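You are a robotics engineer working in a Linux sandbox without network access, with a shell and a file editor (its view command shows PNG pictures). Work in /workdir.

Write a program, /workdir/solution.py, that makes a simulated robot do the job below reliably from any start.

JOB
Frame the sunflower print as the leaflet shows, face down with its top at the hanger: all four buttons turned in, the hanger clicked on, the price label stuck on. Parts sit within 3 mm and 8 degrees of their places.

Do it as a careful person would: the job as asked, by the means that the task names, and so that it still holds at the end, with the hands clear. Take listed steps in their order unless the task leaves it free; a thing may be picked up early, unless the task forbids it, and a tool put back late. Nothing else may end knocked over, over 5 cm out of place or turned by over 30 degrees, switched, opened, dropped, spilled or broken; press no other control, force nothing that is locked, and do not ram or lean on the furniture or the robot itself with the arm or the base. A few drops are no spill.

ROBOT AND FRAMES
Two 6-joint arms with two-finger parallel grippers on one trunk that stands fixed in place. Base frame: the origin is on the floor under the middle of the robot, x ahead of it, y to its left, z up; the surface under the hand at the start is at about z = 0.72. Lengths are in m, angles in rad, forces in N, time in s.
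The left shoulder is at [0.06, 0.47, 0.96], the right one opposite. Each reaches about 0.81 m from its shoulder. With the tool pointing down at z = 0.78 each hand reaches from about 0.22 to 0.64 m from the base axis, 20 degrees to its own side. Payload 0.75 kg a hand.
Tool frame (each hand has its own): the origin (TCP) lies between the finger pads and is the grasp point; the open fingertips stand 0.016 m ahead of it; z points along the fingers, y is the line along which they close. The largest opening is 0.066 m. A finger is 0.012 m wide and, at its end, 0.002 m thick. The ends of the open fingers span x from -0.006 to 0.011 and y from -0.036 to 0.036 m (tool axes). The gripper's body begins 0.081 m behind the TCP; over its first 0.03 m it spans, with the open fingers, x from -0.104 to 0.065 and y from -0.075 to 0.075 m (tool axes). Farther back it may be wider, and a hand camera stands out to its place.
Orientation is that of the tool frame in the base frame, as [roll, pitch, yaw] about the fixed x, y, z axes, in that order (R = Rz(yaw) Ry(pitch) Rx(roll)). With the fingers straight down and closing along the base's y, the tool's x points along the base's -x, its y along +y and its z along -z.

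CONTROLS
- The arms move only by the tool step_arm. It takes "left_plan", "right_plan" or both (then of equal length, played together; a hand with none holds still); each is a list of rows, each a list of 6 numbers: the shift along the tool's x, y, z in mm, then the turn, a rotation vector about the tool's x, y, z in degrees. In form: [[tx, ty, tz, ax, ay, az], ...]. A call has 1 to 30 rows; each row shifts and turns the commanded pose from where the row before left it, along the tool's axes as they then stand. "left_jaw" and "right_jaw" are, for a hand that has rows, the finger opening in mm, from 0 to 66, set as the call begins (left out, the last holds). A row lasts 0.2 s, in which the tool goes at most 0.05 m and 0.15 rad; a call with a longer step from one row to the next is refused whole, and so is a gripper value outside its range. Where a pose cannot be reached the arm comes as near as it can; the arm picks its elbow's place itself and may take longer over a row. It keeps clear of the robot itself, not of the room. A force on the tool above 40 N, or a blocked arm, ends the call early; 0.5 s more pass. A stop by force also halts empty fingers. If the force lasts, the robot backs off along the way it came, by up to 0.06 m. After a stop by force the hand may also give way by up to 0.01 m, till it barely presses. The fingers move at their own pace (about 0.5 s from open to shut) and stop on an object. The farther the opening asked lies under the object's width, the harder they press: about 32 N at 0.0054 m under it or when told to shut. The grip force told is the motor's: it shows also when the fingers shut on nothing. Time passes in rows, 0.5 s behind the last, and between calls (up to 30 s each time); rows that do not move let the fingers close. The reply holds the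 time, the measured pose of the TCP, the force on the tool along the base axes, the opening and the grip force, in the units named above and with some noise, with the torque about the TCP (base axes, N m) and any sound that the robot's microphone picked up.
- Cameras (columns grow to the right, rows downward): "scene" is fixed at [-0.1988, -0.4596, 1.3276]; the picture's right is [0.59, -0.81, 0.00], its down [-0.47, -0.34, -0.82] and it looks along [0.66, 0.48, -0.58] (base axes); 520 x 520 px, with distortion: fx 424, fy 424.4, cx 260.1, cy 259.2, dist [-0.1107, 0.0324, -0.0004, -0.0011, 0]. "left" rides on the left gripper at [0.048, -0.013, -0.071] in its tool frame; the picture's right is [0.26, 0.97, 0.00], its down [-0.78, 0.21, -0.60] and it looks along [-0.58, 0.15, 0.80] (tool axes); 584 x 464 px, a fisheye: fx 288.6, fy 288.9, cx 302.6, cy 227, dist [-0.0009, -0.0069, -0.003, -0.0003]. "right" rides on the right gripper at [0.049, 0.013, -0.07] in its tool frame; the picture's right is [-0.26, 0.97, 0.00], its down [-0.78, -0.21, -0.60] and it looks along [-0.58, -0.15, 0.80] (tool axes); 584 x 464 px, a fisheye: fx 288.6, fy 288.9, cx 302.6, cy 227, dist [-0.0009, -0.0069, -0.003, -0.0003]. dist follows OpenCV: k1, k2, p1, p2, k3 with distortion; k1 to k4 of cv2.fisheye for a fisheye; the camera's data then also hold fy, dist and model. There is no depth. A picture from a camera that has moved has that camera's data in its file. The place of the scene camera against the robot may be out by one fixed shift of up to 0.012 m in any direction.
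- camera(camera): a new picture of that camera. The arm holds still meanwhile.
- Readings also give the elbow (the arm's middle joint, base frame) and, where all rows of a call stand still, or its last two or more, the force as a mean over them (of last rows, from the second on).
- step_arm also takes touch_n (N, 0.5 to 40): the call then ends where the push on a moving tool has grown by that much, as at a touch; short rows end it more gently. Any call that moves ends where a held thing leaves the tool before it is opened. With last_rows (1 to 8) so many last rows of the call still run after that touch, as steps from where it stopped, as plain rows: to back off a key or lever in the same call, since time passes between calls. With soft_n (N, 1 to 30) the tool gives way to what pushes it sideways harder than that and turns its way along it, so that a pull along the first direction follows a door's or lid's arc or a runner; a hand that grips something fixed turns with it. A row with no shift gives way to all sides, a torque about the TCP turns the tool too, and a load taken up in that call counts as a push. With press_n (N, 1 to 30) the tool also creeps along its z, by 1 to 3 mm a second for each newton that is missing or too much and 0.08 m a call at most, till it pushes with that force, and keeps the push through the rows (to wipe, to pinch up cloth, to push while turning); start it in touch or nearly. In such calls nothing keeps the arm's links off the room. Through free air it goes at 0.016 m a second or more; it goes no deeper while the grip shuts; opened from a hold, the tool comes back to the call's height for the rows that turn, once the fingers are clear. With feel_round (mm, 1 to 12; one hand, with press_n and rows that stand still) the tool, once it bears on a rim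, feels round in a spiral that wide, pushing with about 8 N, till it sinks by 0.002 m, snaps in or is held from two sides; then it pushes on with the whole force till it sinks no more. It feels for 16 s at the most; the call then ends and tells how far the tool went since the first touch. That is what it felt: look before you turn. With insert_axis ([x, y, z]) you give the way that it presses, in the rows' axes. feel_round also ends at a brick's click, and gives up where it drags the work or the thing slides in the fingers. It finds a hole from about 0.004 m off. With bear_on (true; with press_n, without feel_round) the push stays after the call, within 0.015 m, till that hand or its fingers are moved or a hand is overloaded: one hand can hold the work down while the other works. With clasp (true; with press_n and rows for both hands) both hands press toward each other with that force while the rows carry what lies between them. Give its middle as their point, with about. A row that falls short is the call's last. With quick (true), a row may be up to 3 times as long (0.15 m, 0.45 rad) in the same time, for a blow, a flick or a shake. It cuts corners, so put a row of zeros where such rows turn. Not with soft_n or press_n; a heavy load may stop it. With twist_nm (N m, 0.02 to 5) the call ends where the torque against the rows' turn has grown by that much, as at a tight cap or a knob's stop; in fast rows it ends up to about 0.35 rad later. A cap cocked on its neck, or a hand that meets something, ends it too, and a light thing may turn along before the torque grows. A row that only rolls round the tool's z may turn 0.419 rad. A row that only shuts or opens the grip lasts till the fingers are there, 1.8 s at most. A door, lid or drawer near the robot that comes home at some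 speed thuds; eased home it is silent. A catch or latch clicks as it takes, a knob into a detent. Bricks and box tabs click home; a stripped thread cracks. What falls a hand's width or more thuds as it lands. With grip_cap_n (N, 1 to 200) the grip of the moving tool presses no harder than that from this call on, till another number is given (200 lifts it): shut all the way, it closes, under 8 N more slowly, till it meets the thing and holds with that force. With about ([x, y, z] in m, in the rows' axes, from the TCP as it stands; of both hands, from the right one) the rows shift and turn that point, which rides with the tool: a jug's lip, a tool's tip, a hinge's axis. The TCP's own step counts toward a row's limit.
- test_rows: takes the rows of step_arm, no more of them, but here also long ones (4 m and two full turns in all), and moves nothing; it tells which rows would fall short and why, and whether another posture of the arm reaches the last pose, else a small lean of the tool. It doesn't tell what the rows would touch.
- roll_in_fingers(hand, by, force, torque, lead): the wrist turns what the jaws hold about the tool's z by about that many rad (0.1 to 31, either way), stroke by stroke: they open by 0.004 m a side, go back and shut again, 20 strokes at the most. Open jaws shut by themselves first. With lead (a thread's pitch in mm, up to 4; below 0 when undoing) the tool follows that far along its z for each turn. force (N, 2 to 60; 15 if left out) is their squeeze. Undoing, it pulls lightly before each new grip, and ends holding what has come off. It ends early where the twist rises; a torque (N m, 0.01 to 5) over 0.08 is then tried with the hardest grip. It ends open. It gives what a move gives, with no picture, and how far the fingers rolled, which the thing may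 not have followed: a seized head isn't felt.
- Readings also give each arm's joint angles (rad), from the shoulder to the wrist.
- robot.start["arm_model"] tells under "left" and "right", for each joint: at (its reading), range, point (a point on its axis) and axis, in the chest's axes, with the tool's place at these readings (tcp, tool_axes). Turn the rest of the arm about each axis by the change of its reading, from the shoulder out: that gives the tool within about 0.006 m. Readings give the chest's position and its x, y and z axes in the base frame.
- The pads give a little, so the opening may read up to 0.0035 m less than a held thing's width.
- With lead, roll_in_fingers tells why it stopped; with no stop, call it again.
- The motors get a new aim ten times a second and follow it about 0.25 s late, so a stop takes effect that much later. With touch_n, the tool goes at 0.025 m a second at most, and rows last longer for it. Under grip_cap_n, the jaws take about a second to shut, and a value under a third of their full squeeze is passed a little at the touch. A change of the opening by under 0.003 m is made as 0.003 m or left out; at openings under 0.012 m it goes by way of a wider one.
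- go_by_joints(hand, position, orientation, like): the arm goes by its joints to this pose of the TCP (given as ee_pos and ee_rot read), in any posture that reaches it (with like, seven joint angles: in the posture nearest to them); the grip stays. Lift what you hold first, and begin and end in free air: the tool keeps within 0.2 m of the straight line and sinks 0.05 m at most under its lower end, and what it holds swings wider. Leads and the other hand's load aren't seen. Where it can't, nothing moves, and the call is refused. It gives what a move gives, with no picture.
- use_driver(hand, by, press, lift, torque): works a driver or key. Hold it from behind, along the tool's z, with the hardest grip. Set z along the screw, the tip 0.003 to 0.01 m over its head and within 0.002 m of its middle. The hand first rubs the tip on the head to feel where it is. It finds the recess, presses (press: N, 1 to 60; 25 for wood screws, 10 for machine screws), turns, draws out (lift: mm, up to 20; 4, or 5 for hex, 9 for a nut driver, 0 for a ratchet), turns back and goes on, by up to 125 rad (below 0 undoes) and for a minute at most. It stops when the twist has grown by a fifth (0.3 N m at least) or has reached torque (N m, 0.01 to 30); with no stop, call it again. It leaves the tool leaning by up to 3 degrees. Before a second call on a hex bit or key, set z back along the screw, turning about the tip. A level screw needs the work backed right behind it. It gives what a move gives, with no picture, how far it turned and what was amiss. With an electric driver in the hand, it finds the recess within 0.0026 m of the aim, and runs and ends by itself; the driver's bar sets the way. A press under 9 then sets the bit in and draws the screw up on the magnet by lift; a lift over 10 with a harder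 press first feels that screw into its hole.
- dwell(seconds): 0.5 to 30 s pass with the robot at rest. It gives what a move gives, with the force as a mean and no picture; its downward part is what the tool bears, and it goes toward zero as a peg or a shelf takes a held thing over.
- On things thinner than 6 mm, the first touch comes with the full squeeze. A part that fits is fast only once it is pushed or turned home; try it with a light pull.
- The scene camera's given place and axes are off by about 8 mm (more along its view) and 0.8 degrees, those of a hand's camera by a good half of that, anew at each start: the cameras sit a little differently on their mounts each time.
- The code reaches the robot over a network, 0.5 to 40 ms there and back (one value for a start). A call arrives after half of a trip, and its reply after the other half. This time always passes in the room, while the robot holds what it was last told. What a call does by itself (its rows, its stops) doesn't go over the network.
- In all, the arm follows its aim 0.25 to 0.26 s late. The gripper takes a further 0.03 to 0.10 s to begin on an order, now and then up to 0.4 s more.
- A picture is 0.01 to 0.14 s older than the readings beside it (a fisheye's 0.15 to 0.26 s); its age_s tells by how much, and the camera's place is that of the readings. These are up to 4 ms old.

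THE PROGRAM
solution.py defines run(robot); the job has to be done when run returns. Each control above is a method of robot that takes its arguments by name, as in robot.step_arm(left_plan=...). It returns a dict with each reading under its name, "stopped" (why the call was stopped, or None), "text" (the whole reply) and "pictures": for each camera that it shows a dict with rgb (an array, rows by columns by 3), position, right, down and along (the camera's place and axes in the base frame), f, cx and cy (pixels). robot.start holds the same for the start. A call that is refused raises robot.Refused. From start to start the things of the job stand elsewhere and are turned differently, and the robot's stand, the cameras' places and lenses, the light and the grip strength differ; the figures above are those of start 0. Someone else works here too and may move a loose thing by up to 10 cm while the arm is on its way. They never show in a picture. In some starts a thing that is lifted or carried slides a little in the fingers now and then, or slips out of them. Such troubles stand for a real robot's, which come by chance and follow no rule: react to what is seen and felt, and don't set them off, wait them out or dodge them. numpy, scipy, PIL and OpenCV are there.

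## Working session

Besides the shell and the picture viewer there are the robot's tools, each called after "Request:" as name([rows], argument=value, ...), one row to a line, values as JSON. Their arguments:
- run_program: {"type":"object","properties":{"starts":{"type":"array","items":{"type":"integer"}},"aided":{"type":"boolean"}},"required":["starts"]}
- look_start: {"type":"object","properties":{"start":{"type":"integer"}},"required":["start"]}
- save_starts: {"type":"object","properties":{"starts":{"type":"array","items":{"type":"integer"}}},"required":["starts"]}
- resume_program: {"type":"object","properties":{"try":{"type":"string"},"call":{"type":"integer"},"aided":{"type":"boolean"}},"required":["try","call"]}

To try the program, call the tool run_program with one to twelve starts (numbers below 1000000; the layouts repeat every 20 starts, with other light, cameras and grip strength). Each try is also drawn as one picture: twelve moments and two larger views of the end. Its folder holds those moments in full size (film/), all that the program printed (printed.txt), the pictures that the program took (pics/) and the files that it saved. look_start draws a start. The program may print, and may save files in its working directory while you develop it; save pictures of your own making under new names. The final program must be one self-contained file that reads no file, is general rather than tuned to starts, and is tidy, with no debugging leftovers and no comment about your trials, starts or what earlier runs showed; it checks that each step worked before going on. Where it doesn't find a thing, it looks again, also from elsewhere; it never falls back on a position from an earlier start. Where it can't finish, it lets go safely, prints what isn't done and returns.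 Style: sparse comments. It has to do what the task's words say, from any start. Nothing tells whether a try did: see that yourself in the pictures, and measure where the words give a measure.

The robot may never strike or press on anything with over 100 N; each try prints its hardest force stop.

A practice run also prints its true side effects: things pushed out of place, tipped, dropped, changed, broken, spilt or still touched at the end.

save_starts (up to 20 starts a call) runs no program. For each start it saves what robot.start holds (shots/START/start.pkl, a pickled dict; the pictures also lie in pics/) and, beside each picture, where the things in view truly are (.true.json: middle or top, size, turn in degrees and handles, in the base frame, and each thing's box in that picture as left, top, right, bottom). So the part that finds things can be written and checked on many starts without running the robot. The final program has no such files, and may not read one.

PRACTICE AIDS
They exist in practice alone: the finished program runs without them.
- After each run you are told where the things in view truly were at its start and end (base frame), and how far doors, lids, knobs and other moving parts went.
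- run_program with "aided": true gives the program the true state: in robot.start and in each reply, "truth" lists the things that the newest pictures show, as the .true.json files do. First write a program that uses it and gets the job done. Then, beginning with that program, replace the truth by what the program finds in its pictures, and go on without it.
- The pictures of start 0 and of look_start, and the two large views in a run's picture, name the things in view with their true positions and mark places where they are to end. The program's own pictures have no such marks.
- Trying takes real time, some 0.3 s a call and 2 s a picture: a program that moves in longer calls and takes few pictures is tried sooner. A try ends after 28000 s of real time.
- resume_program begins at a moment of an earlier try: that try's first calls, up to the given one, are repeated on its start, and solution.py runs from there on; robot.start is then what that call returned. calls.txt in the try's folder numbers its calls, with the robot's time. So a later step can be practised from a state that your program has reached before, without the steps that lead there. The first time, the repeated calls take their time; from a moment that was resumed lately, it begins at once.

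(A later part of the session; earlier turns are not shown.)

```bash
cd /workdir && ls && wc -l src/*.py && cat src/f_sheets.py
```

```text
__pycache__
build.sh
dev
devlib.py
ed.py
err13.pkl
fake.py
from.sh
kept.py
kl.py
lib.py
n.sh
notes.sh
pics
runs
shots
sim.py
solution.py
src
src_v1
src_v2
src_v3
src_v4
start0
strip.py
sum.py
t1.py
t10.py
t11.py
t12.py
t13.py
t14.py
t15.py
t16.py
t17.py
t18.py
t19.py
t2.py
t20.py
t21.py
t22.py
t23.py
t24.py
t25.py
t26.py
t27.py
t28.py
t29.py
t3.py
t30.py
t31.py
t32.py
t33.py
t34.py
t35.py
t36.py
t37.py
t38.py
t39.py
t4.py
t40.py
t41.py
t42.py
t43.py
t44.py
t45.py
t46.py
t47.py
t48.py
t49.py
t5.py
t50.py
t6.py
t7.py
t8.py
t9.py
tile.py
truth.py
v
  134 src/a_geom.py
  341 src/b_arm.py
  264 src/c_vision.py
  275 src/d_things.py
  252 src/e_job.py
  300 src/f_sheets.py
   55 src/g_buttons.py
  181 src/h_hanger.py
  186 src/i_label.py
   85 src/z_run.py
 2073 total


# ---------------------------------------------------------------- the four sheets

SLOPE, STEEP, CANT = 30 * DEG, 60 * DEG, 35 * DEG
BITE, CHUTE, PINCHED = 4 * MM, 44 * MM, 0.35 * MM
CARRIED = [4 * MM, 4 * MM, 1.5 * MM, 0.02, 0.015, 0.05]
HELD = [2 * MM, 2 * MM, 0.15 * MM, 0.002, 0.002, 0.03]


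def laying(frame, sheet, side=1, offset=(0, 0, 0), slope=SLOPE, roll=0.0):
    """The sheet's pose on the frame, raised about its far corner on that side from where it is to lie."""
    z = frame.floor
    corner = np.array([51 * MM * side, 76 * MM, z])
    return (shift(*offset) @ about(corner, Y * roll * side) @ about(corner, -X * slope)
            @ shift(z=z + sheet.thickness / 2) @ turn(X * np.pi))


def release(arm, frame, grip):
    """Poses of the open hand in which a sheet's near edge slides down the lower finger and off its tip.
    The finger is canted, so that the edge runs on its corner and does not catch on the pad."""
    far, lower = np.array([0, 76.3 * MM, frame.floor]), np.sign(grip[1, 2])
    tip, upper = TIP + Y * lower * CHUTE / 2, TIP - Y * lower * CHUTE / 2

    def hand(slope, pitch, cant):
        edge = far + 0.152 * heading(-np.pi / 2, slope)
        return (shift(*edge) @ turn(X * (np.pi - pitch)) @ shift(0, -76 * MM, -CHUTE / 2) @ inv(grip)
                @ about(tip, -Z * lower * cant))

    options, slopes = [], np.array([5, 25]) * DEG
    for cant, liking in ((CANT, 4 * MM), (-CANT, 0)):
        least = np.interp((frame.TOP + 5) * MM, [apply(hand(slope, STEEP, cant), tip)[2] for slope in slopes], slopes)
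        way = [hand(*step) for step in np.linspace((SLOPE - CHUTE / 0.3, SLOPE, 0), (least, STEEP, cant), 14)]
        way = [frame.pose @ T for T in way + [shift(y=-0.024) @ way[-1]]]
        headroom = apply(hand(0, STEEP, cant), upper)[2]
        options.append((passable([arm.joints(T) for T in way]) + headroom + liking, way))
    return best(options, 'frame')[0]


def find_sheet(job, sheet):
    sheet.stand(sheet.holder.pose)
    for rise, distance, lost in ((40, 0.2, False), (50, 0.28, False), (60, 0.36, False), (50, 0.28, True)):
        if lost:
            locate(sheet, look_around(job.left) + look_around(job.right))
        arm = job.left if sheet.centre[1] > 0 else job.right
        arm.other.park()
        rim = apply(sheet.pose, outline(corners(*sheet.SIZE, 0), 0.03)[0])
        arm.travel(arm.vantage(rim, yaw_of(sheet.pose) - np.pi / 2, rise * DEG, distance), OPEN)
        view = arm.look()
        before, fits = sheet.holder.pose, []
        for guess in (before, search(sheet, [view], sheet.centre, 0.12, FACING, 4 * MM, 0.7)[1]):
            sheet.stand(guess)
            share = fit(sheet, [view], [0.02, 0.004, 0.02, 0.02, 0.15, 0.02], (12, 8, 5, 3, 2), [sheet.holder])
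            fits.append((share, sheet.pose))
        share, sheet.pose = max(fits, key=lambda option: option[0])
        note('find', sheet.name, [round(f[0], 2) for f in fits], sheet.centre, yaw_of(sheet.pose) / DEG)
        tr(sheet.name)
        keep(view, [sheet])
        if share > 0.7:
            sheet.holder.pose = flat(*apply(sheet.pose, -82 * MM * Y)[:2], yaw_of(sheet.pose))
            return
        sheet.stand(before)
    raise Trouble('the %s was not found' % sheet.name)


def drawn_near(sheet, tip, drag=0.0):
    """The sheet's pose with its holder tipped and slid toward the robot."""
    return sheet.pose @ shift(z=drag * MM) @ about(MM * np.array([0, -82, 34]), X * tip * DEG)


def plan_grasp(job, sheet):
    """An arm and its way to the sheet's top edge. A sheet too far off is tipped into reach and stood up nearer,
    since it would jam in a tilted holder."""
    leans = [(tip, lean) for tip in range(0, 37, 3) for lean in range(0, 2 * tip + 1, 3)]
    options = [(0,)]
    for arm, skew, half in itertools.product(job.arms, (0, 15, -15), (1, -1)):
        hold = shift(y=76 * MM - BITE) @ turn(Z * skew * DEG) @ facing(-Y, Z * half) @ shift(-TIP[0])

        def reached(poses):
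            return all(leeway(arm.joints(T)) > 0.02 for T in poses)

        def tipping(tip, lean):
            arc = [drawn_near(sheet, tip * s) @ about(76 * MM * Y, X * lean * DEG * (1 - s)) @ hold
                   for s in np.linspace(0, 1, tip // 2 + 1)]
            return [arc[0] @ shift(z=-0.05)] + arc

        def lifting(tip, drag):
            return [drawn_near(sheet, min(tip, 3), drag) @ shift(y=h) @ hold for h in (0, 0.035)]

        tip, lean = next((option for option in leans if reached(tipping(*option))), (None, None))
        drag = next((drag for drag in range(0, 150, 6) if tip is not None and reached(lifting(tip, drag))), None)
        if drag is None:
            continue
        draw = [drawn_near(sheet, *step) @ hold for step in np.linspace((tip, 0), (min(tip, 3), drag), 1 + drag // 5)]
        way = tipping(tip, lean), draw[1:], lifting(tip, drag)[1]
        lay = [job.frame.pose @ laying(job.frame, sheet, offset=Z * h) @ hold for h in (0.03, 0)]
        ease = min(arm.ease([*way[0][:2], draw[0], draw[-1], way[2]], [sheet], 0.04),
                   arm.ease(lay + release(arm, job.frame, inv(hold))[::7], [job.frame, sheet], 0.02, margin=0))
        if ease > 0:
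            note('option', arm.side, skew, half, tip, lean, drag, ease)
            options.append((100 + 10 * ease - tip - drag / 4 - abs(skew) / 2, arm, hold, way, drag * MM))
    return best(options, sheet.name)


def take_sheet(job, sheet):
    holder = sheet.holder
    find_sheet(job, sheet)
    arm, hold, ((above, *arc), draw, lifted), drag = plan_grasp(job, sheet)
    arm.travel(arm.joints(above), 0.04, 0.012)
    arm.settle(above, within=1.5 * MM)
    arm.line(arc[0])
    if len(arc) > 1:
        arm.through(arc[:1] * 2 + arc, 0.016)
    arm.settle(arc[-1], within=1.5 * MM, tries=4)
    arm.grip(0)
    note('gap', arm.gap / MM, change(arc[-1], arm.pose) / MM)
    if not PINCHED < arm.gap < 5 * MM:
        raise Trouble('the fingers missed the %s' % sheet.name)
    if draw:
        arm.through(draw, free=False)
    holder.home, holder.pose = holder.pose if holder.home is None else holder.home, holder.pose @ shift(y=-drag)
    arm.line(lifted, 0.005, free=False)
    trh(sheet)
    if arm.gap < PINCHED or length(change(lifted, arm.pose)[:3]) > 0.015:
        raise Trouble('the %s did not come out of its holder' % sheet.name)
    arm.load, sheet.arm, sheet.known = (sheet, inv(hold)), arm, False


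def watch(job, arm, spread, slips=(), least=0.4):
    """Measure the frame and the held thing with both cameras, allowing for these slips of it in the fingers."""
    frame, (thing, grip) = job.frame, arm.load
    own, other = arm.look(), arm.other.look()
    before, eye, fits = frame.pose, other.pose, []
    for slip in (np.eye(4), *slips):
        frame.pose, other.pose, thing.pose = before, eye, arm.pose @ grip @ slip
        fits.append((fit_together([frame, thing], [SNUG, spread], own, other), frame.pose, other.pose, thing.pose))
    shares, frame.pose, other.pose, thing.pose = max(fits, key=lambda option: sum(option[0]))
    note('watch', np.array(shares).round(2), (change(grip, inv(arm.pose) @ thing.pose) / MM).round(1),
         'at', (apply(inv(frame.pose), thing.centre) / MM).round(1), 'frame', (frame.centre / MM).round(1), yaw_of(frame.pose) / DEG)
    trl(thing.name)
    keep(own, [frame, thing])
    keep(other, [frame, thing])
    if shares[0] < 0.4:
        frame.pose = before
        raise Trouble('the frame is no longer where it was')
    if shares[1] < least:
        arm.load = arm.load if arm.gap > PINCHED else None
        raise Trouble('the %s is not seen in the hand' % thing.name)
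    arm.load = (thing, inv(arm.pose) @ thing.pose)


def enter(job, arm, side):
    """Lower one far corner into the rebate, push it into the frame's corner, and bring the other one down."""
    frame, (sheet, _) = job.frame, arm.load
    depth = frame.TOP - frame.floor / MM
    sunk, roll = depth - 7, 0.11

    def hand(x, y, z, tilt=roll):
        return frame.pose @ laying(frame, sheet, side, MM * np.array([x * side, y, z]), roll=tilt) @ inv(arm.load[1])

    corner = MM * np.array([51 * side, -76, 0])
    for height, within in ((depth + 3, 1.2), (max(sunk, 0) + 0.5, 0.8)):
        goal = hand(-4, -6, height)
        arm.line(goal, 0.004)
        arm.settle(goal, apply(arm.load[1], corner), within * MM)
        watch(job, arm, HELD)
    way = [hand(*step) for step in np.linspace((-4, -6, sunk, roll), (2, 1, sunk, roll), 6)[1:]]
    way += [hand(*step) for step in np.linspace((2, 1, sunk, roll), (4, 2, sunk, 0), 7)[1:]]
    way += [hand(*step) for step in np.linspace((4, 2, sunk, 0), (3.5, 3.5, min(sunk / 2, 0), 0), 3)[1:]]
    arm.through(way, free=False)
    watch(job, arm, HELD)
    edge = apply(inv(frame.pose) @ sheet.pose, corners(*sheet.SIZE, sheet.thickness / 2 / MM)[:2])
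    note('entered', ((edge - Z * frame.floor) / MM).round(1).tolist())
    return edge[:, 2].max() < frame.floor + max(2.5, depth - 4) * MM


def bring_sheet(job, sheet):
    """Take the sheet and set its far edge into the rebate."""
    frame = job.frame
    place_frame(job, FILLING, 16, 10)
    if not (sheet.arm and sheet.arm.load):
        take_sheet(job, sheet)
    arm = sheet.arm
    arm.travel(arm.joints(frame.pose @ laying(frame, sheet, offset=Z * 0.035) @ inv(arm.load[1])))
    overlook(job, arm.other, 0.03)
    watch(job, arm, CARRIED)
    side = 1 if frame.centre[1] > 0 else -1
    for side in (side, side, -side):
        try:
            if enter(job, arm, side):
                return
            note('NOT ENTERED')
        except Trouble:
            if arm.load:
                raise
            return withdraw(job)


def let_down(job, arm):
    frame, (sheet, grip) = job.frame, arm.load
    *way, out = release(arm, frame, grip)
    arm.load, sheet.contrast = None, (0.5, 0.5, -0.4)
    arm.grip(CHUTE)
    arm.through(way, free=False)
    arm.line(out, 0.0015)
    arm.line(out @ shift(z=-0.06), jaw=OPEN)


def seated(job, sheet):
    """Measure the sheet on the frame with both cameras; tells whether it lies flat in the rebate."""
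    frame, arm, fits = job.frame, sheet.arm, []
    rim = apply(frame.pose, outline(corners(120, 170, 16), 0.03)[0])
    arm.travel(arm.vantage(rim, yaw_of(frame.pose) + (-90 - 35 * arm.sign) * DEG, 48 * DEG, 0.2), OPEN)
    overlook(job, arm.other)
    own, other = arm.look(), arm.other.look()
    seat, spread = laying(frame, sheet, slope=0), np.repeat([5 * MM, 0.04], 3)
    fit_together([frame], [SNUG], own, other)
    for x, y, yaw in ((0, 0, 0), (0, -4, 0), (-6, -4, -4), (6, -4, 4), (-12, -4, -6), (12, -4, 6)):
        sheet.pose = frame.pose @ flat(x * MM, y * MM, yaw * DEG, -y * MM) @ seat
        fits.append((fit(sheet, [own, other], spread, (10, 6, 4, 3, 2), [frame]), sheet.pose))
    sheet.pose = max(fits, key=lambda option: option[0])[1]
    shares = fit_together([frame, sheet], [SNUG, spread], own, other, (4, 3, 2, 1.5))
    miss = apply(inv(frame.pose) @ sheet.pose, corners(*sheet.SIZE, 0)) - apply(seat, corners(*sheet.SIZE, 0))
    note('inspect', np.round(shares, 2), np.round([f[0] for f in fits], 2), 'xy', (miss.mean(0)[:2] / MM).round(1), 'z', (miss[:, 2] / MM).round(1), 'frame', (frame.centre / MM).round(1))
    keep(own, [frame, sheet])
    keep(other, [frame, sheet])
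    trl(sheet.name)
    if min(shares) < 0.5:
        raise Trouble('the %s does not lie on the frame' % sheet.name)
    return miss[:, 2].max() < 3 * MM


def coax(job, sheet, outward, height):
    """Slide both fingertips over a rail, pushing the sheet's edge off it."""
    frame, arm, options = job.frame, sheet.arm, []
    wall = np.abs(outward[:2]) @ frame.REBATE / 2 * MM
    rim = apply(inv(frame.pose) @ sheet.pose, corners(*sheet.SIZE, 0))
    edge = max(rim @ outward)
    backed = rim[rim @ outward < 0, 2].max() < frame.TOP * MM + sheet.thickness / 2 - MM
    jaw = OPEN if outward[0] else 0.046
    for half, lean in itertools.product((1, -1), (0, 10, 20, 30)):
        touch = turn(np.cross(Z, outward) * -lean * DEG) @ facing(-Z, np.cross(Z, outward) * half)
        touch = touch @ shift(*-TIP + X * 5.5 * MM * np.sign(touch[:3, 0] @ outward))
        stop = wall - (4 if backed else 1) * MM + sheet.thickness * np.tan((lean + 10) * DEG)
        steps = (edge + 5 * MM, 0.035), (edge + 5 * MM, height + MM), (stop, height), (wall + 5 * MM, 0.035)
        poses = [frame.pose @ shift(*outward * far + Z * (frame.TOP * MM + up)) @ touch for far, up in steps]
        options.append((arm.ease(poses, [frame], jaw, margin=0) * (1 - lean / 35), poses))
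    above, start, end, away = best(options, sheet.name)[0]
    arm.other.park()
    arm.travel(arm.joints(above), jaw, 0.01)
    arm.line(start, 0.006)
    arm.settle(start, within=0.7 * MM)
    arm.line(end, 0.002, free=False)
    note('coax', outward, edge / MM, backed, apply(inv(frame.pose) @ arm.pose, TIP) / MM, apply(inv(frame.pose) @ end, TIP) / MM)
    arm.line(away)


def seat_sheet(job, sheet):
    """Let the sheet down and coax it until it lies flat."""
    frame, heights = job.frame, [0, -1, 0.5, -2, 0, -1, 1]
    sides, urge = np.array([X, -X, Y, -Y]), np.array([3.0, 3.0, 1.0, 1.0])
    if sheet.arm.load:
        checkpoint(job, 'entered%d' % len(frame.filled))
        let_down(job, sheet.arm)
    while not seated(job, sheet):
        if not heights:
            raise Trouble('the %s did not sink into the frame' % sheet.name)
        rim = apply(inv(frame.pose) @ sheet.pose, corners(*sheet.SIZE, 0))
        over = (rim @ sides.T).max(0) - np.repeat(frame.REBATE, 2) / 2 * MM
        raised = (rim[:, 2] - rim[:, 2].mean()) @ (rim @ sides.T > 0)
        k = ((over + 0.3 * raised) * urge).argmax()
        urge[k] /= 2
        coax(job, sheet, sides[k], heights.pop(0) * MM)
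    frame.filled.append(sheet)


def put_back(job, sheet):
    """Slide a holder that was drawn near back toward its place."""
    holder, arm = sheet.holder, sheet.arm
    if length(holder.centre - holder.home[:3, 3]) < 0.028:
        return
    for _ in range(3):
        arm.other.park()
        top = apply(holder.pose, corners(124, 68, 22))
        arm.travel(arm.vantage(top, yaw_of(holder.pose) - np.pi / 2, 60 * DEG, 0.22), OPEN)
        yaws = yaw_of(holder.pose) + np.arange(-24, 25, 1.5) * DEG
        view = arm.look()
        score, found = search(holder, [view], holder.centre, 0.035, yaws, 1.5 * MM)
        way = change(found, holder.home)
        note('holder', score, found[:2, 3], yaw_of(found) / DEG, 'way', way[:2] / MM, way[5] / DEG)
        trh(sheet)
        keep(view, [])
        if score < 0.3:
            raise Trouble('the %s was not found' % holder.name)
        holder.pose = found
        if length(way[:2]) < 0.036 and abs(way[5]) < 20 * DEG:
            return
        spots = [(shift(0, y * MM, z * MM), merit) for y, z, merit in ((-42, 19, 1), (16, 22, 0.6), (-18, 22, 0.4))]
        slide(job, holder, spots, holder.home @ shift(y=-0.014))
    raise Trouble('the %s did not slide back' % holder.name)
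```

```bash
cd /workdir && cat src/e_job.py && cat build.sh from.sh kl.py n.sh
```

```text
# ---------------------------------------------------------------- finding things and moving the frame

FILLING, HANGING = flat(0.405, 0, -90 * DEG), flat(0.48, -0.005, -90 * DEG)
FACING = np.arange(-150, -29, 6) * DEG
LOOSE = np.repeat([0.02, 0.1], 3)
SNUG = np.repeat([5 * MM, 0.02], 3)


class Job:
    def __init__(self, robot):
        self.frame = Frame()
        self.unseen = Thing('unseen part of the table', [block(150, 900, -600, 600, 0, 165),
                                                        block(620, 900, -330, 350, 0, 275)], flat(0, 0, 0))
        self.sheets = [Sheet('glass pane', 2, (-1, 1, 0), glass_tint),
                       Sheet('window mat', 2, (-0.3, 0, 1), mat_tint, (68, 114)),
                       Print('sunflower print', 2, (-0.5, 0, 1), print_tint),
                       Sheet('backing board', 3, (0.6, -1, 0), backing_tint)]
        self.buttons = [Button('bottom', -10, 85.8, 180), Button('top', 41.8, -85.8, 0),
                        Button('right', 60.6, -12, 90), Button('left', -60.6, 12, -90)]
        self.hanger, self.label, self.feeder, self.leaflet = Hanger(), Label(), Feeder(), Leaflet()
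        things = [self.frame, self.unseen, self.hanger, self.feeder, self.leaflet, *self.sheets]
        things += [sheet.holder for sheet in self.sheets]
        self.left, self.right = self.arms = [Arm(robot, side, things) for side in ('left', 'right')]
        self.left.other, self.right.other = self.right, self.left

    @property
    def empty_hands(self):
        return [arm for arm in self.arms if not arm.load]


def best(options, what):
    """The option with the highest merit, which comes first in each; none will do whose merit is not above zero."""
    merit, *choice = max(options, key=lambda option: option[0])
    note('best', what, merit)
    if merit <= 0:
        raise Trouble('the %s is out of reach' % what)
    return choice


def withdraw(job):
    """Back both hands out of the work, empty ones with open fingers, and take them aside."""
    for arm in job.arms:
        if arm.pose[2, 3] < TABLE + 0.2:
            with suppress(Trouble):
                if not arm.load:
                    arm.grip(min(arm.gap + 0.015, OPEN))
                arm.line(shift(z=0.03) @ arm.pose @ shift(z=0 if arm.load else -0.02), free=False)
    for arm in job.arms:
        with suppress(Trouble):
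            arm.park()


def sight_frame(frame, view, radius, yaws):
    """Measure the frame from one view; tells whether it was seen well enough for the calibration."""
    before, fits = frame.pose, []
    score, guess = search(frame, [view], frame.centre, radius, yaws, 4 * MM)
    for half in (0, np.pi)[:1 + (np.ptp(yaws) > np.pi)]:
        frame.pose = guess @ turn(Z * half)
        fits.append((fit(frame, [view], LOOSE, (12, 8, 5, 3, 2, 1.5)), frame.pose, frame.firmness))
    share, frame.pose, frame.firmness = max(fits, key=lambda option: option[0])
    note('sight', view.arm.side, score, [round(f[0], 2) for f in fits], frame.centre)
    if score < 0.5 or share < 0.65 or not view.sees(view.project(apply(frame.pose, frame.PLATE))).any():
        frame.pose = before
    return frame.pose is not before


def learn_arm(job, arm, sightings):
    """Look at the frame from many sides, to learn the arm's errors and where its fingers are. Returns the views."""
    frame, views, good = job.frame, [], 0
    for side, rise, roll in ((140, 65, 1), (95, 55, 2.4), (90, 75, 0), (175, 55, 0.8), (150, 75, -1),
                             (120, 60, 1.5), (160, 60, 0), (110, 70, 0.5)):
        arm.travel(arm.vantage(frame.centre, side * DEG * arm.sign, rise * DEG, 0.28, -roll * arm.sign), OPEN)
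        views.append(arm.look())
        yaws = yaw_of(frame.pose) + np.arange(-8, 9, 4) * DEG if good else np.arange(0, 360, 5) * DEG
        if sight_frame(frame, views[-1], 0.06 if good else 0.2, yaws):
            sightings.append((arm, views[-1].raw, inv(views[-1].pose) @ frame.pose, frame.firmness))
            calibrate(job.arms, sightings, frame)
            good += 1
        if good == 5:
            break
    if good < 3:
        raise Trouble('the frame was not found')
    arm.outline = finger_mount(arm, views)
    if calibrate(job.arms, sightings, frame) > 9:
        raise Trouble('the frame did not keep its place while it was measured')
    return views


def look_around(arm):
    views = []
    for x, y, side, rise in ((0.5, 0.32, 175, 50), (0.55, 0.3, 140, 55), (0.34, 0.25, 170, 80)):
        arm.travel(arm.vantage(np.array([x, y * arm.sign, 0.76]), side * DEG * arm.sign, rise * DEG, 0.3), OPEN)
        views.append(arm.look())
    arm.park()
    return views


def locate(thing, views):
    score, T = search(thing, views, (0.52, 0), (0.3, 0.5), FACING, 5 * MM)
    note('stock', thing.name, score, T[:2, 3], yaw_of(T) / DEG)
    thing.stand(T)


def survey(job):
    """Calibrate both arms and find roughly where the upright things stand."""
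    views, sightings = [], []
    job.frame.pose = flat(0.43, 0, 0)
    for arm in job.arms:
        arm.forget()
        arm.sync()
    job.right.park()
    for arm in job.arms:
        views += learn_arm(job, arm, sightings) + look_around(arm)
    for view in views:
        view.place()
    for thing in (*job.sheets, job.feeder, job.leaflet):
        locate(thing, views)
    job.frame.known, job.unseen.known = True, False


def overlook(job, arm, margin=0.02):
    frame = job.frame
    arm.travel(arm.vantage(apply(frame.pose, outline(corners(151, 150, 16, 25), 0.02)[0]),
                           yaw_of(frame.pose) + (90 + 70 * arm.sign) * DEG, 68 * DEG, 0.18, margin=margin), OPEN)


def spot_frame(frame, view, radius=0.03, swing=20):
    """Measure the frame near where it was; tells whether it was seen."""
    before, fits = frame.pose, []
    yaws = yaw_of(before) + np.arange(-swing, swing + 1, 4) * DEG
    score, found = search(frame, [view], frame.centre, radius, yaws, 3 * MM, 0.1)
    for frame.pose in (before, found):
        fits.append((fit(frame, [view], SNUG, (12, 8, 5, 3, 2, 1.5)), frame.pose))
    share, frame.pose = max(fits, key=lambda option: option[0])
    note('frame', score, [round(float(f[0]), 2) for f in fits], frame.centre / MM, yaw_of(frame.pose) / DEG)
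    keep(view, [frame])
    if score < 0.55 or share < 0.3:
        frame.pose = before
    return frame.pose is not before


def find_frame(job, arm):
    frame = job.frame
    for side, distance, radius, swing in ((160, 0.22, 0.05, 20), (140, 0.3, 0.14, 60), (100, 0.34, 0.2, 60)):
        edge = apply(frame.pose, outline(corners(151, 201, 16), 0.03)[0])
        arm.travel(arm.vantage(edge, side * DEG * arm.sign, 68 * DEG, distance), OPEN)
        view = arm.look()
        if spot_frame(frame, view, radius, swing):
            return view
    raise Trouble('the frame was not found')


def check_frame(job, arm):
    view = arm.look()
    if not spot_frame(job.frame, view):
        raise Trouble('the frame is no longer where it was')
    return view


def move_frame(job, goal):
    """Take the frame by a side rail and slide it to the goal."""
    frame, options = job.frame, []
    z = max(7.5, frame.floor / MM + 0.5)
    for arm, x, y, lean, half in itertools.product(job.empty_hands, (-63.5, 63.5), (-48, 48), (0, -20, 20), (1, -1)):
        hold = facing(heading(np.pi / 2, (lean - 90) * DEG), X * half, MM * np.array([x, y, z])) @ shift(*-TIP)
        poses = [shift(z=h) @ T @ hold for T in (frame.pose, goal) for h in (0.06, 0)]
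        options.append((arm.ease(poses, [frame], 0.045, margin=0.004) * (1 - abs(lean) / 100), arm, hold))
    arm, hold = best(options, frame.name)
    arm.other.park()
    arm.travel(arm.joints(shift(z=0.06) @ frame.pose @ hold), OPEN)
    check_frame(job, arm)
    for height in (0.022, 0):
        arm.line(shift(z=height) @ frame.pose @ hold, 0.008, 0.045)
        arm.settle(shift(z=height) @ frame.pose @ hold, within=MM, tries=5)
    arm.grip(0.015)
    if arm.gap > 0.018:
        arm.line(shift(z=2 * MM) @ goal @ hold, free=False)
        frame.pose = goal
    arm.grip(0.045)
    arm.line(shift(z=0.06) @ arm.pose)
    return arm


def slide(job, thing, spots, goal):
    """Slide a thing to the goal with both fingertips, set behind it or pressed on it at one of the spots.
    A spot's y points the way that the fingers push."""
    options = []
    for arm, (spot, merit), half, lean in itertools.product(job.empty_hands, spots, (1, -1), range(0, 51, 10)):
        touch = spot @ turn(X * lean * DEG) @ facing(-Z, X * half)
        touch = touch @ shift(*-lowest(touch))
        poses = [shift(z=h) @ T @ touch for T in (thing.pose, goal) for h in (0.04, 0)]
        options.append((arm.ease(poses, [thing], 0.056, margin=-4 * MM) * merit * (1 - lean / 70), arm, touch))
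    arm, touch = best(options, thing.name)
    arm.other.park()
    arm.travel(arm.joints(shift(z=0.04) @ thing.pose @ touch), OPEN)
    if thing is job.frame:
        check_frame(job, arm)
    start, down, there, away = (shift(z=h * MM) @ T @ touch for T, h in ((thing.pose, 6), (thing.pose, -7), (goal, -7), (goal, 40)))
    arm.line(start, jaw=0.056)
    arm.settle(start, within=1.5 * MM, tries=4)
    arm.through(between([start, down, there], 0.004), free=False)
    thing.pose = goal
    arm.line(away)
    return arm


def push_frame(job, goal):
    """Push the full frame, whose rails can no longer be gripped, from the side that faces away from the goal."""
    way = change(job.frame.pose, goal)
    sides = [turn(Z * k * np.pi / 2) @ shift(0, -out * MM, 16 * MM) for k, out in enumerate((109, 84, 109, 84))]
    side = max(sides, key=lambda T: T[:3, 1] @ way[:3])
    spot = side @ shift(x=0.022 * np.clip(way[5] / (10 * DEG), -1, 1))
    return slide(job, job.frame, [(spot, 1)], goal @ shift(*7 * MM * side[:3, 1]))


def place_frame(job, goal, off, turned):
    """Bring the frame to a working place, unless it is within so many mm and degrees of it."""
    frame = job.frame
    for _ in range(6):
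        way = change(frame.pose, goal)
        if length(way[:2]) < off * MM and abs(way[5]) < turned * DEG:
            return
        arm = push_frame(job, goal) if frame.filled == job.sheets else move_frame(job, goal)
        find_frame(job, arm)
        arm.park()
    raise Trouble('the frame did not come to its working place')


def dab(job, spots, jaw, forces):
    """Press on spots of the frame with both fingertips, which stand apart along its width."""
    frame, options = job.frame, []
    for arm, lean, half in itertools.product(job.arms, (0, 15, 25, 35, 45), (1, -1)):
        touch = turn(X * lean * DEG) @ facing(-Z, X * half)
        touch = touch @ shift(*-lowest(touch))
        poses = [frame.pose @ shift(*spot + Z * h) @ touch for spot in spots for h in (0.04, 0)]
        options.append((arm.ease(poses, [frame], jaw, margin=0) * (1 - lean / 50), arm, touch))
    arm, touch = best(options, 'spot to press')
    arm.other.park()
    arm.travel(arm.joints(frame.pose @ shift(*spots[0] + Z * 0.04) @ touch), OPEN)
    check_frame(job, arm)
    for spot in spots:
        above, down = (frame.pose @ shift(*spot + Z * h) @ touch for h in (8 * MM, -1.5 * MM))
        arm.line(above, 0.006, jaw)
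        arm.settle(above, within=MM, tries=4)
        arm.line(down, 0.003, free=False)
        arm.press(forces)
        note('dab', ROBOT[0].prev[arm.side + '_ft_force'], change(down, arm.pose)[:3] / MM, arm.snapped)
        arm.line(above, 0.004, free=False)
    arm.line(shift(z=0.035) @ above)
    return arm
#!/bin/bash
# build.sh [experiment]
cd /workdir
if [ -n "$1" ]; then cat src/[a-z]*.py dev/dbg.py dev/$1.py > solution.py; else python strip.py; fi
python -m py_compile solution.py
#!/bin/bash
# from.sh run checkpoint first last
cd /workdir
./build.sh from
echo "RUN, CP, FIRST, LAST = '$1', '$2', $3, $4" >> solution.py
grep "dumped $2\$" runs/$1/notes.txt
from lib import *
import sys
# kl.py run call [call..] : show kept views logged at these calls
run = glob.glob('/workdir/runs/%s' % sys.argv[1])[0]
K = undump(run + '/kept.pkl'); lines = [l for l in open(run + '/notes.txt').read().split('\n') if l.startswith('[') and not any(w in l for w in ('] STOPPED', '] SHORT', '] SOUND', ']   moved'))]
a = [x for x in sys.argv[2:] if x[0] != '-']; k = float(a[0]); cols = int(a[1]); want = [int(x) for x in a[2:]]
ims, labs = [], []
for i, (v, things, n) in enumerate(K):
    c = int(lines[max(n - 1, 0)][1:].split()[0])
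    if c in want:
        fix([v]); things = [t for t in things if hasattr(t, 'edges')]
        ims.append(over(v, things if '-n' not in sys.argv else [], k, crop='-c' in sys.argv and bool(things) and '-n' not in sys.argv)); labs.append('%d:%d' % (i, c))
print(labs); show(ims, cols, labels=labs)
#!/bin/bash
# n.sh run pattern width tail
for R in $(ls -d /workdir/runs/$1 /workdir/runs/${1}_start* 2>/dev/null); do echo "== ${R##*/}"; grep -E "$2" $R/notes.txt | sed "s/'centre': //; s/'foot_top_z': //; s/np.float64//g; s/  */ /g" | cut -c1-${3:-190} | tail -${4:-400}; done
```

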